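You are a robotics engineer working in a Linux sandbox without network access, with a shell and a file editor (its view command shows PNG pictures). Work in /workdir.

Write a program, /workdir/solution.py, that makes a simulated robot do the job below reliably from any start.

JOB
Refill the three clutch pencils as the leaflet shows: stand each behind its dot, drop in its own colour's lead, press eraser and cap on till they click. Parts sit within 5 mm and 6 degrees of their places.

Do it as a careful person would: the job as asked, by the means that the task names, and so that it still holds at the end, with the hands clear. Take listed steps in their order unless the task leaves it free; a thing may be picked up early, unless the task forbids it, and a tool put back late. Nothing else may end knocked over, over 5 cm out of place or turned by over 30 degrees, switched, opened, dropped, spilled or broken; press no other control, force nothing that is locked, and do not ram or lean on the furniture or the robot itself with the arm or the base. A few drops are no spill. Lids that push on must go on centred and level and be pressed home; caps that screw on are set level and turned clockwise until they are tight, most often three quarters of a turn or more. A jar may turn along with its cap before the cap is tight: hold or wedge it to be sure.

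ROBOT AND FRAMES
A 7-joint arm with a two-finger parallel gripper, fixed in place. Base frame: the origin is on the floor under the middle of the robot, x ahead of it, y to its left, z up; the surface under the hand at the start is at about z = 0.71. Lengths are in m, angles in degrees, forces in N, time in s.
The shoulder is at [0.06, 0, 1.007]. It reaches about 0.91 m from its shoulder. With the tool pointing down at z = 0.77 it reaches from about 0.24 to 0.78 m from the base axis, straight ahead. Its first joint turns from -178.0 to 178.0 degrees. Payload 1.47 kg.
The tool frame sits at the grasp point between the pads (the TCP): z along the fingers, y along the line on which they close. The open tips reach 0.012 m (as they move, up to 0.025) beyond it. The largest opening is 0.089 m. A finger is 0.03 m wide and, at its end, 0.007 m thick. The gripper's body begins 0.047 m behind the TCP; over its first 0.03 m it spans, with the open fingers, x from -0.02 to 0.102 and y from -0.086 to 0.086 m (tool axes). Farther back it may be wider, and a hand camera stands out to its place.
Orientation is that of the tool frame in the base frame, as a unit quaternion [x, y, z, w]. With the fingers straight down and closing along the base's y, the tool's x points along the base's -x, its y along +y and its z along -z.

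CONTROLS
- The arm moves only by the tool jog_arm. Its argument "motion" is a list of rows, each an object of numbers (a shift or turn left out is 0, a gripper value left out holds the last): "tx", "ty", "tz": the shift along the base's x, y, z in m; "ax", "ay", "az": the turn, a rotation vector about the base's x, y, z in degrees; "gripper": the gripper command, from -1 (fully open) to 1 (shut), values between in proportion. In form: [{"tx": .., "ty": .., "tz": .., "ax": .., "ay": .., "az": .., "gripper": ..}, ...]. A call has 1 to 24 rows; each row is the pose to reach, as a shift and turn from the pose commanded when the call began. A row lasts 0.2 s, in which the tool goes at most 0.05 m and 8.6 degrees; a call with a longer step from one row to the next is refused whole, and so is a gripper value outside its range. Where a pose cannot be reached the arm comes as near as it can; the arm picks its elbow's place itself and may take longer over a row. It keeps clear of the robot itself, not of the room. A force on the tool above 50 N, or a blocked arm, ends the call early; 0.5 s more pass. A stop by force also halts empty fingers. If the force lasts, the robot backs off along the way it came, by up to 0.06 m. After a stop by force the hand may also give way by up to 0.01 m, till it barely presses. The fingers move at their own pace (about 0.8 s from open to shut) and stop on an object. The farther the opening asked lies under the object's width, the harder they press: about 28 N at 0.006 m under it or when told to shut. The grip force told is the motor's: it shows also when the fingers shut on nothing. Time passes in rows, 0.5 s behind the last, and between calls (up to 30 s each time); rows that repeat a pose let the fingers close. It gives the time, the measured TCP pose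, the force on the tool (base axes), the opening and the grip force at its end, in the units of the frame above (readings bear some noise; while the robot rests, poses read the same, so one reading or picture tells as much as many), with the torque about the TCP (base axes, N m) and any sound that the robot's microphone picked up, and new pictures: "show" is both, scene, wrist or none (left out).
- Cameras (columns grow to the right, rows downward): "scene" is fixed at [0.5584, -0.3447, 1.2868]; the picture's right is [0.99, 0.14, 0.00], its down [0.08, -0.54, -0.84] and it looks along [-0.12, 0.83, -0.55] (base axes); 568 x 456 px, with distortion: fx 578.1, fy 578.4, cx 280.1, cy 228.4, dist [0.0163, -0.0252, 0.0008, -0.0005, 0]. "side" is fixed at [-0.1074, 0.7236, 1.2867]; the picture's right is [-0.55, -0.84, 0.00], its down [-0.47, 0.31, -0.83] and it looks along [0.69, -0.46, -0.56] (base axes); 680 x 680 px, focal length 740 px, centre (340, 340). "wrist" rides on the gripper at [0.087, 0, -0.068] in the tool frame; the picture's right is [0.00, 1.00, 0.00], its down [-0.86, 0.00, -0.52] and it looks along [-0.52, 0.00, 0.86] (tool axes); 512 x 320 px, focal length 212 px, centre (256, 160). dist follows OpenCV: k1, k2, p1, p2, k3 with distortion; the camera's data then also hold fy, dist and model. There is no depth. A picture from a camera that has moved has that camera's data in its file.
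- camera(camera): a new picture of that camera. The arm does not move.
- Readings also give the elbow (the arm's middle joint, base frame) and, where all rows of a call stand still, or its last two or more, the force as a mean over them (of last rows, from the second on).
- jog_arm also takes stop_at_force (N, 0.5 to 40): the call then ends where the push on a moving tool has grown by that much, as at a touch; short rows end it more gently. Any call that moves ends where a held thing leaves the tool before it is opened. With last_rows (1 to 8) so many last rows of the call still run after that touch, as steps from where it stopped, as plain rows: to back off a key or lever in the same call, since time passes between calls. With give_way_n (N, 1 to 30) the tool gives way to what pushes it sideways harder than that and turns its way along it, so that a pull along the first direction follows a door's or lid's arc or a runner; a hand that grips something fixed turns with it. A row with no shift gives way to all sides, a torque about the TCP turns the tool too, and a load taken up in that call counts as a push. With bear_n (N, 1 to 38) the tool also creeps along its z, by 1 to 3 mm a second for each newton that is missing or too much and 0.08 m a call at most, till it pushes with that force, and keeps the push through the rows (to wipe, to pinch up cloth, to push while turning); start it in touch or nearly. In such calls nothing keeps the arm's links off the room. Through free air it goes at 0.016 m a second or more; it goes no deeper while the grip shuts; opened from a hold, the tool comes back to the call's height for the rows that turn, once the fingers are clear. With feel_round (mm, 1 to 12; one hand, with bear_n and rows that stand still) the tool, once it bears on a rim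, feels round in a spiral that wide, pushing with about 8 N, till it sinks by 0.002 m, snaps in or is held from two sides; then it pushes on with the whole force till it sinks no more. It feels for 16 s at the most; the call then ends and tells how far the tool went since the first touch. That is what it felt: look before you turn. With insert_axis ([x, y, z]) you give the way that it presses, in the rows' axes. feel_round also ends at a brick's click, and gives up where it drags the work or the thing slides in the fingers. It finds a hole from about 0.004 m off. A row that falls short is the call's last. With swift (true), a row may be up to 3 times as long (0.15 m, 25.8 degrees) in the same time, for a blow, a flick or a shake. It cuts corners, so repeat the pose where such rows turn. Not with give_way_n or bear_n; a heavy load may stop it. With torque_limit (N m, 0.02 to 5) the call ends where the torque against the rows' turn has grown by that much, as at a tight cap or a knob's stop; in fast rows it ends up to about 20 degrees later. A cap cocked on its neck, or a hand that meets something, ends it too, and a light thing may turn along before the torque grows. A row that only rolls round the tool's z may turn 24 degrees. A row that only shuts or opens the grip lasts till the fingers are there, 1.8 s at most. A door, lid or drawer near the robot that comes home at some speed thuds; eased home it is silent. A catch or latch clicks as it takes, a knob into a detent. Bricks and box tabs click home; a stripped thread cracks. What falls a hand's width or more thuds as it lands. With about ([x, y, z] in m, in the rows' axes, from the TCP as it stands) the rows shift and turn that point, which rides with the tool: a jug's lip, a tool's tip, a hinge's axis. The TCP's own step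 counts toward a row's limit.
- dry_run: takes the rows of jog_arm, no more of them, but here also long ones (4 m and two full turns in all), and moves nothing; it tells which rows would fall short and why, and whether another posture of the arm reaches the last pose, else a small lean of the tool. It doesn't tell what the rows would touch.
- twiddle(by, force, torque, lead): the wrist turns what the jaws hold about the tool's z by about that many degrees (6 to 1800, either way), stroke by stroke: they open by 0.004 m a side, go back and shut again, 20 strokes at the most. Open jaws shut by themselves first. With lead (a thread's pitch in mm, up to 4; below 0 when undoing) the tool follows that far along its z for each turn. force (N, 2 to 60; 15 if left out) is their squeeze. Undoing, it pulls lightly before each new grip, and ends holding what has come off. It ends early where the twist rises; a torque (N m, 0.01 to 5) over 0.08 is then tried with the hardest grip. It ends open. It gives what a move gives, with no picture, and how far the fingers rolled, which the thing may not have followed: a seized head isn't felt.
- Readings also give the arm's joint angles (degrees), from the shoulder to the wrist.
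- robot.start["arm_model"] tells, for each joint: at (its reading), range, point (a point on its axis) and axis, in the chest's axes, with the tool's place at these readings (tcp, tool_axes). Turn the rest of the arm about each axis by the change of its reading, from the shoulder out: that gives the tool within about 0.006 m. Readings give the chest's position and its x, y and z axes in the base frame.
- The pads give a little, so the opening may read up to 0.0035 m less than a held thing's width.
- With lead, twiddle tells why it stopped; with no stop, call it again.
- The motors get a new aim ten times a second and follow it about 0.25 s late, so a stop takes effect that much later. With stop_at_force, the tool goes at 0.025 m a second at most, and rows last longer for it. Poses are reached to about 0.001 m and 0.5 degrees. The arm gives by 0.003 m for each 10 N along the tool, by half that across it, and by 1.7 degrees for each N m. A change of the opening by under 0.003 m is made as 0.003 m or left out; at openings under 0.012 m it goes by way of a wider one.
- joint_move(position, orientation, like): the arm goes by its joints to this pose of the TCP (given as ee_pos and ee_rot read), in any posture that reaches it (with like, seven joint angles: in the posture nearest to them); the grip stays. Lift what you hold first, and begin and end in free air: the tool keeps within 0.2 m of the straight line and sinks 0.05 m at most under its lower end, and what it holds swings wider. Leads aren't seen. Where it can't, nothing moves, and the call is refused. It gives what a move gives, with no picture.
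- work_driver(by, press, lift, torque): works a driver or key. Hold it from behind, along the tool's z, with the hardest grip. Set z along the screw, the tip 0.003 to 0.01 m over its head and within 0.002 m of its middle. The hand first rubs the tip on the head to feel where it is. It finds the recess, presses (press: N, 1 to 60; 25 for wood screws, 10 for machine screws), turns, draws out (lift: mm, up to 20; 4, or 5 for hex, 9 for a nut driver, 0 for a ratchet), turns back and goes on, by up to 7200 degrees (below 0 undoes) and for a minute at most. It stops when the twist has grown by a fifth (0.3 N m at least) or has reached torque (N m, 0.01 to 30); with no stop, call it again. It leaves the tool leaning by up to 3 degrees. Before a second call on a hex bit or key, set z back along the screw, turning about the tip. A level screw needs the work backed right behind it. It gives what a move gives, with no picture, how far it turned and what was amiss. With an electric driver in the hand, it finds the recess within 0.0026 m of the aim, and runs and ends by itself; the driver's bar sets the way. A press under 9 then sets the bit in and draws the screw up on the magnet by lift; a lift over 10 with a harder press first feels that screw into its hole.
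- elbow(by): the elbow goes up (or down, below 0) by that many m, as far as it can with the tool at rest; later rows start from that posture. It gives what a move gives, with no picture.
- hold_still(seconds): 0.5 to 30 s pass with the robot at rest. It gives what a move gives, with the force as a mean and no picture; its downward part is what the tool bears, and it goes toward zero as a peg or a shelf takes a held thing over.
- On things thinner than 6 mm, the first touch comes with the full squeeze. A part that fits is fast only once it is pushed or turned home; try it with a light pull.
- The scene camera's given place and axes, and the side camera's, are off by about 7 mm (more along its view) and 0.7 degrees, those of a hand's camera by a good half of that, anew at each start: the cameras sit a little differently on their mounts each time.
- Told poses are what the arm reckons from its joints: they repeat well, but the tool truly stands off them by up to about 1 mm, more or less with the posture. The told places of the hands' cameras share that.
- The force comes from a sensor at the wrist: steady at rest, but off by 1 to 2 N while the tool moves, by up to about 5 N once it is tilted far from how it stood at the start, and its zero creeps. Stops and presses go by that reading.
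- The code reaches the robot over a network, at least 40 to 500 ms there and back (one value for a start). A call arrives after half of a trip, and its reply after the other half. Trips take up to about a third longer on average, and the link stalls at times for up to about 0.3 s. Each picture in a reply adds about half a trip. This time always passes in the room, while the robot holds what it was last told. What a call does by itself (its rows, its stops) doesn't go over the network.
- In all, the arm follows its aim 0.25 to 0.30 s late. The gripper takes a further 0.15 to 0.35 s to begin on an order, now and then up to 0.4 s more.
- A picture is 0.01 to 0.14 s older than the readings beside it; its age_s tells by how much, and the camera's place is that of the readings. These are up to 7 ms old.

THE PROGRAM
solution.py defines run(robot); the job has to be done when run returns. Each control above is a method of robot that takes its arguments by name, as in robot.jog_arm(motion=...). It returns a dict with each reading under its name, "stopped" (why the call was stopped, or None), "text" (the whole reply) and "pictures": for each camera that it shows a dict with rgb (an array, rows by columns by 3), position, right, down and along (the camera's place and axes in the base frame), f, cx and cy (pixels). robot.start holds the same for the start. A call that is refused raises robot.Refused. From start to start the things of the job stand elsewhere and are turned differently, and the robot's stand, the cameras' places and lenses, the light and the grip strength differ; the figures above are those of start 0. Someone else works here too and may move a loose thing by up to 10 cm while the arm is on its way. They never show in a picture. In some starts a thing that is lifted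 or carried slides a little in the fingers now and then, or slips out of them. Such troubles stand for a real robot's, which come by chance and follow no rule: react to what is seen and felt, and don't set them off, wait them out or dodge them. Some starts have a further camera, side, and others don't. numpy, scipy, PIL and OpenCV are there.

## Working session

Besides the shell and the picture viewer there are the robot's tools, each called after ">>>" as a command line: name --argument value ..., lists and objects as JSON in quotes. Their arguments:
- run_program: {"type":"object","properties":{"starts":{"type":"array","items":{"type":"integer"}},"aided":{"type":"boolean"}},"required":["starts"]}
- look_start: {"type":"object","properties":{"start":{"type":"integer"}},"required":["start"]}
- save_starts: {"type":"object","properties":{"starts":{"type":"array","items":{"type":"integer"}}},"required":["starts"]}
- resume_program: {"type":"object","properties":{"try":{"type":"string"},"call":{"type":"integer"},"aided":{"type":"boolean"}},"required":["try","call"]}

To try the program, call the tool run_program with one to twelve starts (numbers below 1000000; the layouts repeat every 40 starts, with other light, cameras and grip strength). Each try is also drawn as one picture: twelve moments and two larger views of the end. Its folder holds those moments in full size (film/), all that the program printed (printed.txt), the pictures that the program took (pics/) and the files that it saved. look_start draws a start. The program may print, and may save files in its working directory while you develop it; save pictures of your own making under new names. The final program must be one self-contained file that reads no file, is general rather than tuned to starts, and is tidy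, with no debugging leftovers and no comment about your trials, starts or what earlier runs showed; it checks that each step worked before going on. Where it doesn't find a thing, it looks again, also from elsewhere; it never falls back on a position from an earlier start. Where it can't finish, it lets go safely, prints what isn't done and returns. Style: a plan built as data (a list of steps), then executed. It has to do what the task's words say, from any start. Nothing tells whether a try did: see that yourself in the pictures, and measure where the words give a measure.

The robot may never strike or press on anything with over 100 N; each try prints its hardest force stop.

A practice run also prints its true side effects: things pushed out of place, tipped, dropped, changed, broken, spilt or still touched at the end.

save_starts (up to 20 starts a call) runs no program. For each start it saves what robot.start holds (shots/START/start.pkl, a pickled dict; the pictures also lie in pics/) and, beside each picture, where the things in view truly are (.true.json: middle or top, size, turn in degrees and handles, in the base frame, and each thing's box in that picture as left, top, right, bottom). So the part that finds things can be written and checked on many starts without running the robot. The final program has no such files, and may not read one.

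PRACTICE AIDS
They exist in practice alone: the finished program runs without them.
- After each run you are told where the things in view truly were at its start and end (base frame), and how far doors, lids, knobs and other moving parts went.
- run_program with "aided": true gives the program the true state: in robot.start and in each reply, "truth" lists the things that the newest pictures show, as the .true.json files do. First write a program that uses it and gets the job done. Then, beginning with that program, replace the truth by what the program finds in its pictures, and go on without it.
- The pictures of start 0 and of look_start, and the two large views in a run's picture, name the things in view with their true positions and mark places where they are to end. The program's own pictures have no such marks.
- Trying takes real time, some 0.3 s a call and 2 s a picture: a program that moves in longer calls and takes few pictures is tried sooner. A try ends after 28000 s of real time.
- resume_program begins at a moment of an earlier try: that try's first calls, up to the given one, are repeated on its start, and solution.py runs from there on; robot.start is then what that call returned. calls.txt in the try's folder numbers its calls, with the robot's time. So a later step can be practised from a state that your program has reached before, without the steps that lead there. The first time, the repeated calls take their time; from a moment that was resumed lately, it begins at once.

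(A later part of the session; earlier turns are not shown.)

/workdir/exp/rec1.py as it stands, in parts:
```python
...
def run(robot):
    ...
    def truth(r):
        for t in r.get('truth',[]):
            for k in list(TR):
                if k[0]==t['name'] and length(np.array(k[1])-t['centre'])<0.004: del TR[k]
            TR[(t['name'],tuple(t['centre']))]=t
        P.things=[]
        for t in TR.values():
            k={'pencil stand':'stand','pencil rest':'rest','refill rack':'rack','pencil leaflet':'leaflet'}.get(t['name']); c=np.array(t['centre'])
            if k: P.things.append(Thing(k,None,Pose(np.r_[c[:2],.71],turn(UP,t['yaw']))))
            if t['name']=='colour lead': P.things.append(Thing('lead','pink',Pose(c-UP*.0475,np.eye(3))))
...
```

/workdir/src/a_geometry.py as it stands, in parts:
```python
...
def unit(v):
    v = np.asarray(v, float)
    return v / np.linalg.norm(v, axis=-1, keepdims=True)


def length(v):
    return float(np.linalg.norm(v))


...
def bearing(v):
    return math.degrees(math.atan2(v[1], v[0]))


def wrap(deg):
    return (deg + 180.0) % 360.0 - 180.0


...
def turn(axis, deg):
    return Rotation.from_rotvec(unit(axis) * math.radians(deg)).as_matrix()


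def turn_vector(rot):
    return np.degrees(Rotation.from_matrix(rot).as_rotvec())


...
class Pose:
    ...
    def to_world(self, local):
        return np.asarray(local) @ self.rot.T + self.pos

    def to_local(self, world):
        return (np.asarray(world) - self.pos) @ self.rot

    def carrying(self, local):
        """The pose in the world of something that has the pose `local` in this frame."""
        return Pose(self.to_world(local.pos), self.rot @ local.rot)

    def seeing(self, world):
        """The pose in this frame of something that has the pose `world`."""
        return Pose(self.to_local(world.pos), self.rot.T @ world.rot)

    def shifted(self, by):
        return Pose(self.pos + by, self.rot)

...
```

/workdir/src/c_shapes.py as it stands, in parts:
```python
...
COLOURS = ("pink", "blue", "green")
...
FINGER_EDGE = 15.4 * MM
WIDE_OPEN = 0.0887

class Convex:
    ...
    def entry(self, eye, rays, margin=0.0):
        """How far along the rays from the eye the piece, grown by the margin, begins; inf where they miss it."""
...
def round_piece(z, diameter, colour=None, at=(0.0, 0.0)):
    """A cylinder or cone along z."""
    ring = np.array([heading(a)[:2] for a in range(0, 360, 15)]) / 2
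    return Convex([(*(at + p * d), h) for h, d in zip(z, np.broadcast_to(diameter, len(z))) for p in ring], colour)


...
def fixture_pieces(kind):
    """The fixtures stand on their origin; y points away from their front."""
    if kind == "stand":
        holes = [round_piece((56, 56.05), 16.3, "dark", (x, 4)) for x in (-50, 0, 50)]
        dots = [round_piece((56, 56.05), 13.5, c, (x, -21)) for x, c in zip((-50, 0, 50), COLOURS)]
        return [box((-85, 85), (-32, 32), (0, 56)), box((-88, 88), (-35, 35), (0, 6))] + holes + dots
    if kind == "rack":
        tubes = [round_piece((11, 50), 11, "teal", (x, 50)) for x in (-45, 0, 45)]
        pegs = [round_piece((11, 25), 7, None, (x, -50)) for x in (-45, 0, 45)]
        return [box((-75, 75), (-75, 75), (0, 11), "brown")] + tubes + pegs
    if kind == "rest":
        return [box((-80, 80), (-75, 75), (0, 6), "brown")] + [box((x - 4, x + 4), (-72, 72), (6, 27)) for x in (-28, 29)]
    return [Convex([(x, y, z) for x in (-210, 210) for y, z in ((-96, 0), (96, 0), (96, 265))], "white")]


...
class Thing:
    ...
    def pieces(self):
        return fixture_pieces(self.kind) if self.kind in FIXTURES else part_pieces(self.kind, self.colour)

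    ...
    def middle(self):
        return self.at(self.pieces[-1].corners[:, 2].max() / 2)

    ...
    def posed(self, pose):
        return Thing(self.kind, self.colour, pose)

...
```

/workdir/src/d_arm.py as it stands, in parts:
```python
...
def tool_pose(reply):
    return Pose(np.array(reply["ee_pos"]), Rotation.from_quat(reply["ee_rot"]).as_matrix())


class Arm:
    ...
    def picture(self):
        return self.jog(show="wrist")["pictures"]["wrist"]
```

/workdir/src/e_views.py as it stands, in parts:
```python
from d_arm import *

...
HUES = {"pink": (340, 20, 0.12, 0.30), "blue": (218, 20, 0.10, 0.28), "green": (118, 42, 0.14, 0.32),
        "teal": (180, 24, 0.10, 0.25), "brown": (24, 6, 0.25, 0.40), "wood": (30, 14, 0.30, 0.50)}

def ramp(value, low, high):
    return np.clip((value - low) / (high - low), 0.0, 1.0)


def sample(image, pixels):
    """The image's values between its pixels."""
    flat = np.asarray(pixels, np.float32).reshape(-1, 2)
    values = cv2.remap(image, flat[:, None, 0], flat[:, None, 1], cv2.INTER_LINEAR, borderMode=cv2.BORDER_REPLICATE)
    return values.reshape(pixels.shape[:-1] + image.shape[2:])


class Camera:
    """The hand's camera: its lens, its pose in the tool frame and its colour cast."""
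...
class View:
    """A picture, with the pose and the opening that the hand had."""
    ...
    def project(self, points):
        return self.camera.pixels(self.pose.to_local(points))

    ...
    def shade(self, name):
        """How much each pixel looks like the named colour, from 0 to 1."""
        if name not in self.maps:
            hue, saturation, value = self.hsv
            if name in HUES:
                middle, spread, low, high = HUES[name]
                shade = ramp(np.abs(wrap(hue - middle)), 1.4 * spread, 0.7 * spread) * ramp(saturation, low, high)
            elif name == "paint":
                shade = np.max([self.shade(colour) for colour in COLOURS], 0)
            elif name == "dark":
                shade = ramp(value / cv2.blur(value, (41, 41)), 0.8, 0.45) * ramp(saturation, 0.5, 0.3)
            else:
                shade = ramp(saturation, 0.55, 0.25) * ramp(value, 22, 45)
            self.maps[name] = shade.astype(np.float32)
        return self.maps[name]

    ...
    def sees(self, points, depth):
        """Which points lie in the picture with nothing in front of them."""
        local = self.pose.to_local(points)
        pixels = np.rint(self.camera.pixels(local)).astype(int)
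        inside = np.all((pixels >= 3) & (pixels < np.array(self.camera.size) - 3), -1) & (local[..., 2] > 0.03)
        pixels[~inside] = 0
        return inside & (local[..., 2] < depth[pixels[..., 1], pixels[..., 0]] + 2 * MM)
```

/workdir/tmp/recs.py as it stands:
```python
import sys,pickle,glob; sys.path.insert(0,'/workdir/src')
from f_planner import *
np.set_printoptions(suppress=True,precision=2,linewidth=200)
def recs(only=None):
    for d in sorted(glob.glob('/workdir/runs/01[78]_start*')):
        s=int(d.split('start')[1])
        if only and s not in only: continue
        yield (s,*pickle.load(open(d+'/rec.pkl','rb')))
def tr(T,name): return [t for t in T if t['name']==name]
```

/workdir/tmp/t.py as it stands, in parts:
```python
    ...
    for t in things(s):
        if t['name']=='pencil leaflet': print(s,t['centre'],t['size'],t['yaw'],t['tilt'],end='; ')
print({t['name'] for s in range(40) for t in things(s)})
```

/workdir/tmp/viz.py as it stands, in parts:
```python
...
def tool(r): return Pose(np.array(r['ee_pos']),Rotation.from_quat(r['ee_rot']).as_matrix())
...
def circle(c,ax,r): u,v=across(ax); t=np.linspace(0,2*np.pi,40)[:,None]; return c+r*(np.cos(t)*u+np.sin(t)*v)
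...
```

View /workdir/tmp/a.png

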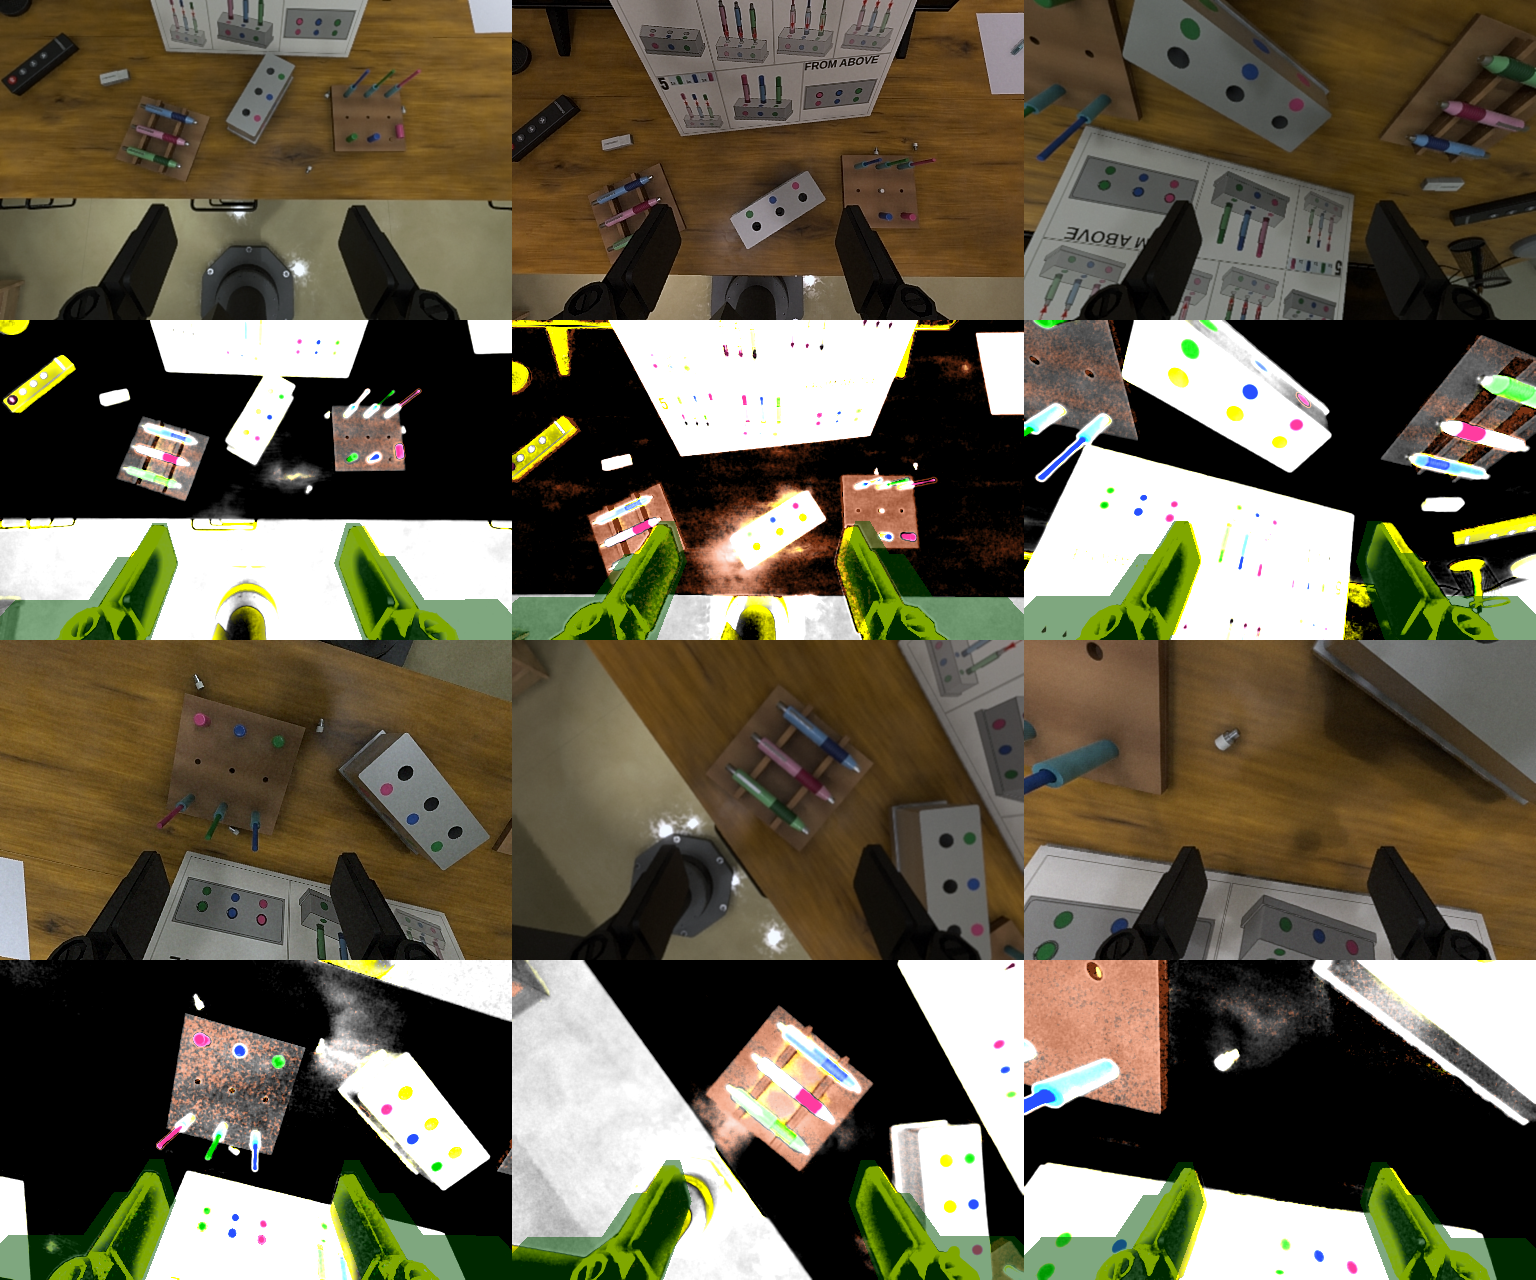

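```bash
cd /workdir; python - <<'E'
p='/workdir/src/e_views.py'; s=open(p).read()
s=s.replace('''"teal": (180, 24, 0.10, 0.25), "brown": (24, 6, 0.25, 0.40), "wood": (30, 14, 0.30, 0.50)}''','''"teal": (180, 24, 0.10, 0.25), "wood": (30, 16, 0.25, 0.45)}''')
s=s.replace('''            elif name == "dark":
                shade = ramp(value / cv2.blur(value, (41, 41)), 0.8, 0.45) * ramp(saturation, 0.5, 0.3)
            else:
                shade = ramp(saturation, 0.55, 0.25) * ramp(value, 22, 45)
''','''            elif name == "brown":
                table = hue[(self.shade("wood") > 0.9) & (saturation > 0.58)]
                shade = self.shade("wood") * ramp((np.median(table) if table.size else 35) - hue, 2, 10)
            elif name == "dark":
                shade = ramp(value / cv2.blur(value, (41, 41)), 0.85, 0.45) * ramp(saturation, 0.55, 0.35)
            else:
                shade = ramp(self.rgb.min(2) / np.maximum(value, 0.8 * cv2.blur(value, (41, 41)) + 5), 0.3, 0.85)
''')
open(p,'w').write(s)
E
cat > src/e_vision.py <<'E'
from e_views import *


# --------------------------------------------------------------------------- fitting shapes to pictures

@dataclass
class Slack:
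    """How far a pose may be off: shifts in mm and turns in degrees, along and about some axes."""
    shifts: tuple
    turns: tuple
    axes: np.ndarray = field(default_factory=lambda: np.eye(3))

    def apply(self, pose, pivot, amounts):
        spin = Rotation.from_rotvec(self.axes @ np.radians(amounts[3:6] * self.turns)).as_matrix()
        return Pose(pivot + spin @ (pose.pos - pivot) + self.axes @ (amounts[:3] * self.shifts) * MM, spin @ pose.rot)


@dataclass
class Edges:
    """Points on a thing's outline in a view, and where the picture has the edge along the normal of each."""
    view: View
    points: np.ndarray
    normals: np.ndarray
    places: np.ndarray
    weights: np.ndarray

    def misses(self, pose, camera_pose):
        pixels = self.view.camera.pixels(camera_pose.to_local(pose.to_world(self.points)))
        return np.sum(pixels * self.normals, 1) - self.places


def outline(view, thing, piece, depth):
    """The points of a piece's outline that show in the view, and their outward normals in the picture."""
    eye = thing.pose.seeing(view.pose)
    corners = eye.to_local(piece.corners)
    pixels = view.camera.pixels(corners)
    first = cv2.convexHull(pixels.astype(np.float32), returnPoints=False)[:, 0]
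    second = np.roll(first, -1)
    sides = pixels[second] - pixels[first]
    ends = np.r_[0, np.cumsum(np.linalg.norm(sides, axis=1))]
    if corners[:, 2].min() < 0.02 or ends[-1] < 6:
        return np.empty((0, 3)), np.empty((0, 2))
    side, share = np.divmod(np.interp(np.arange(0.3, ends[-1], max(1.5, ends[-1] / 160)), ends, np.arange(len(ends))), 1)
    side = side.astype(int)
    points = piece.corners[first[side]] * (1 - share[:, None]) + piece.corners[second[side]] * share[:, None]
    normals = unit(sides[side, ::-1] * [1, -1])
    shown = view.sees(thing.pose.to_world(points), depth)
    rays = points - eye.pos
    beside = rays + np.c_[normals, np.zeros(len(side))] @ eye.rot.T * corners[:, 2].mean() * 1.5 / view.camera.focal
    for other in thing.pieces:
        if other is not piece:
            shown &= other.entry(eye.pos, rays) > 0.995
            if other.colour == piece.colour:
                shown &= np.isinf(other.entry(eye.pos, beside))
    return points[shown], normals[shown]


def edge_offsets(view, colour, pixels, normals, reach):
    """How far outward of the pixels the colour ends, and how clearly."""
    steps = np.arange(-reach - 2, reach + 2.1, 0.5)
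    shade = sample(view.shade(colour), pixels[:, None] + steps[:, None] * normals[:, None])
    drop = np.lib.stride_tricks.sliding_window_view(shade, 9, 1) @ np.array([1, 1, 1, 1, 0, -1, -1, -1, -1]) / 4
    best = np.argmax(drop * (1 - 0.5 * (steps[4:-4] / reach) ** 2), 1)
    offsets, clearness = steps[4:-4][best], drop[np.arange(len(best)), best]
    steps = np.arange(-3, 3.1, 0.5)
    rgb = sample(view.rgb, pixels[:, None] + (offsets[:, None] + steps)[..., None] * normals[:, None])
    ends = np.stack([rgb[:, 1:3].mean(1), rgb[:, -3:-1].mean(1)], 1)
    tie = 0.03 * np.sum(ends.mean(1) ** 2, 1)[:, None, None] + 1
    mix = np.linalg.solve(ends @ ends.transpose(0, 2, 1) + tie + 0.1 * np.eye(2), ends @ rgb.transpose(0, 2, 1) + tie)
    inside = np.clip(mix[:, 0] / np.maximum(mix.sum(1), 0.2), 0, 1)[:, 3:-3]
    return offsets + 0.5 * np.sum(inside - 0.5, 1), ramp(clearness, 0.08, 0.4)


def find_edges(view, thing, others, reach):
    depth, found = view.depth(others), [(np.empty((0, 3)), np.empty((0, 2)), np.empty(0), np.empty(0))]
    for piece in thing.pieces:
        points, normals = outline(view, thing, piece, depth) if piece.colour else found[0][:2]
        if len(points):
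            pixels = view.project(thing.pose.to_world(points))
            offsets, weights = edge_offsets(view, piece.colour, pixels, normals, reach)
            found.append((points, normals, np.sum(pixels * normals, 1) + offsets, weights))
    return Edges(view, *map(np.concatenate, zip(*found)))


def solve(misses, weights, amounts, tolerance):
    """Robust least squares; the amounts are in units of how large they are expected to be."""
    for share in (4, 2, 1, 1):
        miss = misses(amounts)
        slopes = np.array([misses(amounts + step) - miss for step in 1e-4 * np.eye(len(amounts))]) / 1e-4
        weighted = slopes * weights / (1 + (miss / (share * tolerance)) ** 2)
        amounts = amounts - np.linalg.solve(weighted @ slopes.T + np.eye(len(amounts)), weighted @ miss + amounts)
    return amounts


def fit(thing, views, others, slack, reaches=(5, 3, 2), pivot=None):
    """The thing moved till its outline lies on the pictures' edges, and the share of it that does."""
    start, pivot, amounts = thing.pose, thing.middle if pivot is None else pivot, np.zeros(7)
    eyes = [view.pose for view in views]
    for reach in reaches:
        edges = [find_edges(view, thing, others, reach) for view in views]
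        weights = np.concatenate([e.weights for e in edges])

        def misses(amounts):
            pose = slack.apply(start, pivot, amounts)
            return np.concatenate([e.misses(pose, eye) for e, eye in zip(edges, eyes)]) + 0.1 * amounts[6]

        amounts = solve(misses, weights, amounts, 0.25 * reach)
        thing = thing.posed(slack.apply(start, pivot, amounts))
    return thing, float(np.sum(weights * np.exp(-misses(amounts) ** 2)) / (len(weights) + 3))


# --------------------------------------------------------------------------- searching pictures

def probes(kind, colour):
    """Groups of points in a thing's frame: their weight, and the colour that they show (or don't, below 0)."""
    def grid(xs, ys, zs):
        return np.array(list(product(xs, ys, zs)), float) * MM

    def rim(x, y, z):
        return np.vstack([grid((-x, x), np.linspace(-y, y, 5)[1:-1], [z]), grid(np.linspace(-x, x, 5)[1:-1], (-y, y), [z])])

    if kind == "stand":
        return [(0.4, "paint", grid((-50, 0, 50), [-21], [56])), (0.2, "dark", grid((-50, 0, 50), [4], [56])),
                (0.4, "white", grid((-75, -25, 25, 75), (-22, 22), [56])), (-0.4, "white", rim(105, 52, 56))]
    if kind == "rack":
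        return [(0.5, "teal", grid((-45, 0, 45), [50], (24, 40))), (0.5, "brown", rim(68, 68, 11)),
                (-0.5, "brown", rim(86, 86, 11))]
    if kind == "rest":
        return [(1, "brown", rim(74, 69, 6)), (-1, "brown", rim(88, 83, 6))]
    if kind == "leaflet":
        def board(xs, ups):
            return np.array([(x, up * LEAFLET_SLOPE - 96, up) for x in xs for up in ups]) * MM
        return [(1, "white", np.vstack([board(range(-200, 201, 50), [8]), board((-200, 200), (40, 80))])),
                (-0.5, "white", grid(range(-200, 201, 50), [-108], [0])), (-0.5, "white", board((-222, 222), (8, 40, 80)))]
    first, last, radius = {"pencil": (16, 106, 7), "lead": (4, 91, 3), "eraser": (6, 13, 4), "cap": (4, 24, 7)}[kind]
    shade = "white" if kind == "eraser" else colour
    along = np.linspace(first, last, 3 + (last - first) // 15)
    around = np.vstack([grid((-radius - 5, radius + 5), [0], along), grid([0], [0], (first - 12, last + 10))])
    return [(1, shade, grid([0], [0], along)), (-1, shade, around)]


def likeness(thing, views, others):
    """How well the thing's probes agree with the views."""
    total, depths = 0.0, [view.depth(others) for view in views]
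    for weight, colour, points in probes(thing.kind, thing.colour):
        points = thing.pose.to_world(points)
        seen = np.array([view.sees(points, depth) for view, depth in zip(views, depths)])
        shades = np.array([sample(view.shade(colour), view.project(points)) for view in views])
        total += weight * np.mean(np.sum(seen * shades, 0) / (seen.sum(0) + 0.2))
    return float(total)


class Search:
    """Lays the views over each other on level planes, and slides things' probes across them."""

    def __init__(self, views, others, middle, reach, cell=2 * MM):
        self.views, self.depths, self.planes = views, [view.depth(others) for view in views], {}
        self.cell, self.corner, self.count = cell, np.array(middle[:2]) - reach, round(2 * reach / cell)

    def plane(self, colour, height):
        if (colour, height) not in self.planes:
            total = np.zeros((self.count, self.count, 2), np.float32)
            for view, depth in zip(self.views, self.depths):
                eye, camera = view.pose, view.camera
                away = (height - eye.pos[2]) / np.minimum(camera.rays @ eye.rot[2], -1e-6)
                seen = ((away > 0) & (away < 1.5) & (away < depth + 2 * MM)).astype(np.float32)
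                lens = np.array([[camera.focal, 0, camera.centre[0]], [0, camera.focal, camera.centre[1]], [0, 0, 1]])
                warp = lens @ np.column_stack([eye.rot[0] * self.cell, eye.rot[1] * self.cell,
                                               eye.to_local(np.r_[self.corner, height])])
                total += cv2.warpPerspective(np.dstack([seen * view.shade(colour), seen]), warp, total.shape[:2],
                                             flags=cv2.INTER_LINEAR | cv2.WARP_INVERSE_MAP)
            self.planes[colour, height] = total[..., 0] / (total[..., 1] + 0.3)
        return self.planes[colour, height]

    def find(self, kind, colour, poses, count=1):
        """The best places for the thing; it takes one of the poses, shifted level."""
        best, which = np.full((self.count, self.count), -1, np.float32), np.zeros((self.count, self.count), int)
        for index, pose in enumerate(poses):
            score = np.zeros_like(best)
            for weight, shade, points in probes(kind, colour):
                for x, y, z in pose.to_world(points):
                    i, j = round(y / self.cell), round(x / self.cell)
                    if max(abs(i), abs(j)) < self.count:
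                        part = self.plane(shade, round(z / 0.003) * 0.003)[max(i, 0):self.count + min(i, 0),
                                                                           max(j, 0):self.count + min(j, 0)]
                        score[max(-i, 0):, max(-j, 0):][:part.shape[0], :part.shape[1]] += weight / len(points) * part
            which[score > best] = index
            best = np.maximum(best, score)
        found = []
        for _ in range(count):
            i, j = np.unravel_index(np.argmax(best), best.shape)
            shift = np.r_[self.corner + np.array([j, i]) * self.cell, 0]
            found.append((float(best[i, j]), Thing(kind, colour, poses[which[i, j]].shifted(shift))))
            cv2.circle(best, (int(j), int(i)), round(0.012 / self.cell), -1, -1)
        return found
E
sed -i 's/^WIDE_OPEN = 0.0887/WIDE_OPEN = 0.0887\nLEAFLET_SLOPE = 0.5/' src/c_shapes.py
python - <<'E'
p='/workdir/src/c_shapes.py'; s=open(p).read()
s=s.replace('''round_piece((56, 56.05), 13.5, c, (x, -21)) for x, c in zip((-50, 0, 50), COLOURS)]''','''round_piece((56, 56.05), 13.5, "paint", (x, -21)) for x in (-50, 0, 50)]''')
s=s.replace('''((-96, 0), (96, 0), (96, 265))], "white")]''','''((-96, 0), (96, 0), (265 * LEAFLET_SLOPE - 96, 265))], "white")]''')
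open(p,'w').write(s)
E
sed -i 's/^from d_arm import \*/from e_vision import */' src/f_planner.py
cat > tmp/draw.py <<'E'
import sys; sys.path.insert(0,'/workdir/src'); sys.path.insert(0,'/workdir/tmp')
from recs import *
def draw(v,things,sc=2,crop=None,gain=1.5,edges=None):
    im=cv2.resize((v.rgb*gain).clip(0,255).astype(np.uint8),None,fx=sc,fy=sc,interpolation=cv2.INTER_CUBIC)
    P=lambda uv:np.rint(((uv+.5)*sc-.5)*16).astype(np.int32)
    for t in things:
        for pc in t.pieces:
            X=t.pose.to_world(pc.corners)
            if v.pose.to_local(X)[:,2].min()<.02: continue
            uv=v.project(X)
            if len(X)<=8:
                for i in range(len(X)):
                    for j in range(i):
                        if ((np.abs(pc.corners[[i,j]]@pc.planes[:,:3].T+pc.planes[:,3])<1e-6).all(0)).sum()>=2: cv2.line(im,tuple(map(int,P(uv[i]))),tuple(map(int,P(uv[j]))),(255,255,0),1,cv2.LINE_AA,4)
            else: cv2.polylines(im,[P(cv2.convexHull(uv.astype(np.float32))[:,0])],True,(0,255,255) if pc is not t.pieces[0] else (255,40,40),1,cv2.LINE_AA,4)
    for e,t in edges or []:
        uv=v.project(t.pose.to_world(e.points)); uv=uv-e.normals*e.misses(t.pose,v.pose)[:,None]
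        for p,w in zip(uv,e.weights): cv2.circle(im,tuple(map(int,P(p))),16,(int(255*(1-w)),int(255*w),0),-1,cv2.LINE_AA,4)
    if crop is not None:
        c,r=crop; c=np.rint((v.project(c)+.5)*sc).astype(int).clip(0,[im.shape[1],im.shape[0]]); im=cv2.copyMakeBorder(im,r,r,r,r,0)[c[1]:c[1]+2*r,c[0]:c[0]+2*r].copy()
    return im
def save(ims,cols,name='a'):
    ims=list(ims)
    while len(ims)%cols: ims.append(ims[0]*0)
    cv2.imwrite(f'/workdir/tmp/{name}.png',np.vstack([np.hstack(ims[i:i+cols]) for i in range(0,len(ims),cols)])[:,:,::-1])
def mkviews(cam,L): return [(tag,View(cam,r['pictures']['wrist']['rgb'],tool_pose(r),r['opening'])) for tag,r in L]
E
cat > tmp/v1.py <<'E'
from draw import *
import time
ims=[]
for s,st,L,T in recs():
    cam=Camera(st); V=mkviews(cam,L); sw=[v for t,v in V if t=='sweep']; t0=time.time()
    found=[]; out=[s]
    for kind,name,step in (('stand','pencil stand',6),('leaflet','pencil leaflet',3),('rack','refill rack',4),('rest','pencil rest',4)):
        S=Search(sw,found,(.45,.35),.6,3*MM)
        sc,t=S.find(kind,None,[Pose(UP*.71,turn(UP,a)) for a in range(0,360 if kind!='rest' else 90,step)])[0]
        t,q=fit(t,sw,found,Slack((10,10,2),(.1,.1,5))); found.append(t)
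        g=tr(T,name)
        out.append('%s %.2f %.2f'%(kind,sc,q)+(' %s %.1f'%(((t.pose.pos-g[0]['centre'])[:2]*1000).round(),wrap(bearing(t.pose.rot[:,0])-g[0]['yaw'])) if g else ' -'))
    print(*out,'%.1fs'%(time.time()-t0),sep=' | '); ims.append(draw(sw[0],found,1))
save(ims[:12],3)
E
cd tmp; python v1.py
```

```text
41 | stand 0.73 0.64 [6. 0.] 0.6 | leaflet 0.79 0.48 [7. 1.] 0.3 | rack 0.53 0.49 [ 7. -2.] -0.1 | rest 0.31 0.33 [-3.  2.] 89.3 | 1.2s
43 | stand 0.84 0.73 [3. 2.] -0.2 | leaflet 0.88 0.62 [ 1. -0.] 0.6 | rack 0.56 0.59 [ 3. -2.] -0.4 | rest 0.26 0.28 [-3.  1.] 88.7 | 1.1s
40 | stand 0.66 0.40 [0. 9.] -0.3 | leaflet 0.82 0.48 [1. 7.] -0.5 | rack 0.47 0.41 [0. 5.] -0.4 | rest 0.37 0.29 [ 335. -305.] 99.8 | 1.2s
42 | stand 0.78 0.92 [ 3. -1.] -0.2 | leaflet 0.88 0.88 [ 4. -4.] -0.2 | rack 0.64 0.69 [ 3. -4.] -0.0 | rest 0.28 0.32 [8. 2.] 89.9 | 1.2s
44 | stand 0.73 0.70 [-6.  1.] -0.7 | leaflet 0.86 0.47 [-2.  2.] -0.5 | rack 0.45 0.43 [-5.  1.] -0.2 | rest 0.48 0.33 [ 384. -323.] 64.0 | 1.1s
46 | stand 0.81 0.68 [6. 0.] 0.2 | leaflet 0.89 0.63 [ 4. -0.] -0.0 | rack 0.63 0.66 [ 5. -2.] -0.2 | rest 0.29 0.31 [3. 7.] 90.6 | 1.2s
47 | stand 0.84 0.80 [-7. -5.] -0.8 | leaflet 0.88 0.61 [-3. -3.] -0.4 | rack 0.61 0.56 [-8. -4.] -0.0 | rest 0.28 0.38 [ -7. -12.] 89.9 | 1.2s
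49 | stand 0.81 0.68 [-2. -3.] -0.2 | leaflet 0.89 0.67 [-0. -1.] 0.5 | rack 0.58 0.58 [-1. -2.] -0.0 | rest 0.41 0.37 [1. 5.] 90.3 | 1.2s
51 | stand 0.76 0.66 [ 3. -3.] -0.7 | leaflet 0.82 0.48 [ 1. -4.] 0.1 | rack 0.58 0.53 [ 1. -4.] 0.3 | rest 0.29 0.07 [15.  6.] 133.5 | 1.1s
52 | stand 0.85 0.69 [4. 5.] -0.1 | leaflet 0.86 0.52 [3. 2.] -0.9 | rack 0.53 0.50 [1. 1.] -0.5 | rest 0.37 0.28 [0. 1.] 86.4 | 1.2s
53 | stand 0.77 0.75 [0. 2.] 0.1 | leaflet 0.87 0.62 [ 1. -0.] -0.1 | rack 0.65 0.59 [-2. -1.] -0.6 | rest 0.35 0.31 [-4.  8.] 88.2 | 1.3s
55 | stand 0.83 0.93 [1. 1.] 0.1 | leaflet 0.86 0.88 [ 2. -1.] 0.0 | rack 0.62 0.71 [ 2. -2.] -0.4 | rest 0.41 0.43 [ 375. -322.] 105.9 | 1.3s
59 | stand 0.82 0.83 [-1. -2.] 0.6 | leaflet 0.87 0.66 [-1. -1.] 0.4 | rack 0.58 0.64 [-2. -2.] 0.2 | rest 0.27 0.23 [-6. -3.] 89.5 | 1.2s
73 | stand 0.63 0.87 [-4. -5.] 0.1 | leaflet 0.87 0.66 [-4.  1.] 0.7 | rack 0.61 0.58 [-6. -1.] 0.6 | rest 0.36 0.28 [-0.  2.] 88.3 | 1.3s
```

View /workdir/tmp/a.png

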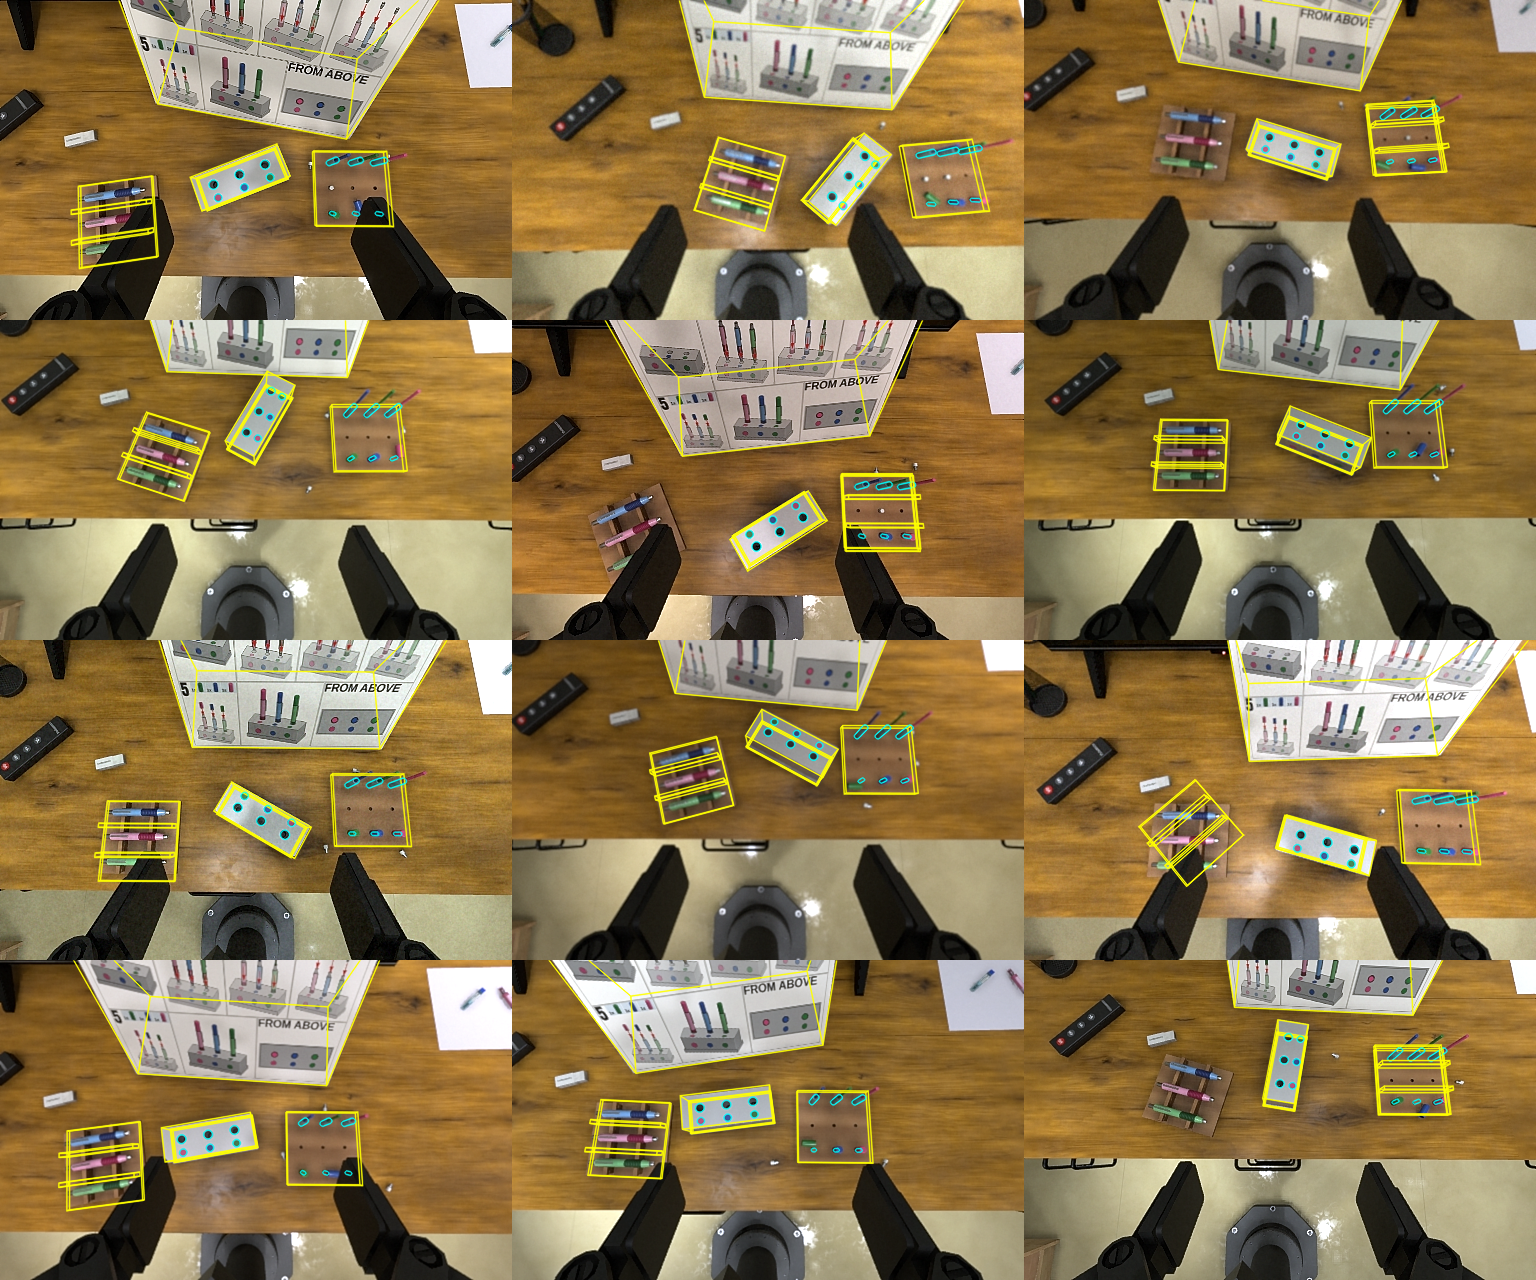

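```bash
cd /workdir; cat >> src/e_vision.py <<'E'


def calibrate(camera, views, stand):
    """Sets the camera's mount and colour cast by views of the stand; gives the stand and the typical miss in pixels."""
    edges = []
    for view in views:
        score, near = Search([view], [], stand.pose.pos, 0.13).find("stand", None, [Pose(UP * stand.pose.pos, stand.pose.rot)])[0]
        near, share = fit(near, [view], [], Slack((5, 5, 5), (1, 1, 3)))
        if share > 0.5 and length(near.pose.pos - stand.pose.pos) < 0.03:
            edges.append(find_edges(view, near, [], 2))
    on_mount, on_table = Slack((6, 6, 6), (0.6, 0.6, 0.6)), Slack((10, 10, 3), (0.02, 0.02, 2))

    def poses(amounts):
        return (on_mount.apply(camera.told_mount, camera.told_mount.pos, amounts[:6]),
                on_table.apply(stand.pose, stand.pose.pos, amounts[6:]))

    def misses(amounts):
        mount, pose = poses(amounts)
        return np.concatenate([e.misses(pose, e.view.tool.carrying(mount)) for e in edges]) + 0.1 * amounts[12]

    if len(edges) < 4:
        return stand, math.inf
    weights, amounts = np.concatenate([e.weights for e in edges]), np.zeros(13)
    for tolerance in (3, 0.6):
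        amounts = solve(misses, weights, amounts, tolerance)
    camera.mount, pose = poses(amounts)
    bare = pose.to_world(np.array(list(product((-70, -25, 25, 70), (-15, 20), [56]))) * MM)
    grey = np.median([sample(e.view.rgb, e.view.project(bare)) for e in edges], (0, 1))
    camera.gains = camera.gains * grey.mean() / grey
    return stand.posed(pose), float(np.median(np.abs(misses(amounts))))
E
cat > tmp/v2.py <<'E'
from draw import *
import time
out={}
for s,st,L,T in recs():
    cam=Camera(st); V=mkviews(cam,L); sw=[v for t,v in V if t=='sweep']; t0=time.time()
    sc,t=Search(sw,[],(.45,.35),.6,3*MM).find('stand',None,[Pose(UP*.71,turn(UP,a)) for a in range(0,360,6)])[0]
    t,q=fit(t,sw,[],Slack((10,10,2),(.1,.1,5)))
    t,miss=calibrate(cam,sw+[v for t,v in V if t=='stand'],t); g=tr(T,'pencil stand')[0]
    print(s,'miss %.2f'%miss,'mount',(cam.mount.pos-cam.told_mount.pos)*1000,turn_vector(cam.mount.rot@cam.told_mount.rot.T),'stand',(t.pose.pos-g['centre']+UP*.028)*1000,'%.1f'%wrap(bearing(t.pose.rot[:,0])-g['yaw']),cam.gains,'%.1fs'%(time.time()-t0))
    out[s]=(cam.mount,cam.gains,t.pose)
pickle.dump(out,open('cal.pkl','wb'))
E
cd tmp; python v2.py
```

```text
41 miss 0.16 mount [-10.    -4.75   7.12] [ 0.15 -0.01 -0.05] stand [1.05 1.95 0.3 ] 0.5 [0.95 0.97 1.09] 0.7s
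43 miss 0.14 mount [-0.12 -0.63  0.47] [-0.03 -0.23  0.29] stand [ 0.04  1.8  -0.18] -0.5 [0.97 0.97 1.06] 0.7s
40 miss 0.16 mount [ 0.24  5.49 -1.81] [ 0.15 -0.44 -0.64] stand [2.14 1.4  0.19] 0.4 [0.95 0.98 1.08] 0.7s
42 miss 0.15 mount [-1.45 -0.79 -0.43] [ 0.35  0.08 -0.13] stand [-0.19  0.68 -0.13] 0.2 [0.97 0.97 1.06] 0.7s
44 miss 0.11 mount [ 4.3   3.69 -3.18] [ 0.27 -0.03 -0.49] stand [-1.4  -1.7   0.12] 0.0 [0.93 1.   1.08] 0.7s
46 miss 0.13 mount [-3.14 -2.8   1.68] [0.11 0.01 0.12] stand [1.95 1.34 0.08] 0.1 [0.97 0.96 1.07] 0.7s
47 miss 0.14 mount [4.68 3.06 2.22] [ 0.43  0.11 -0.08] stand [-1.99 -0.95  0.28] -0.2 [0.99 0.97 1.05] 0.7s
49 miss 0.17 mount [-1.26  0.23  2.33] [0.13 0.18 0.3 ] stand [-1.91 -0.37  0.59] -0.5 [0.96 0.98 1.06] 0.7s
51 miss 0.13 mount [ 1.   -2.33  0.22] [0.19 0.19 0.3 ] stand [1.44 1.27 0.44] -0.2 [0.98 0.99 1.03] 0.7s
52 miss 0.13 mount [-2.22 -1.41 -3.11] [ 0.02  0.15 -0.48] stand [ 1.73  2.   -0.  ] 0.2 [0.96 0.99 1.06] 0.8s
53 miss 0.18 mount [-1.52 -0.85  3.47] [ 0.    0.09 -0.38] stand [1.48 2.8  0.06] 0.4 [0.98 0.98 1.04] 0.9s
55 miss 0.15 mount [ 4.59 -1.31 -4.41] [ 0.19 -0.2  -0.2 ] stand [-1.15  2.27  0.06] 0.2 [0.98 0.98 1.05] 0.8s
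59 miss 0.14 mount [-1.08 -2.43  4.06] [-0.09  0.2   0.  ] stand [ 0.32  2.09 -0.02] 0.4 [0.96 0.96 1.09] 0.8s
73 miss 0.14 mount [-0.82  5.15  7.  ] [0.22 0.12 0.37] stand [ 1.21 -1.75  0.58] 0.1 [0.95 0.98 1.08] 0.8s
```

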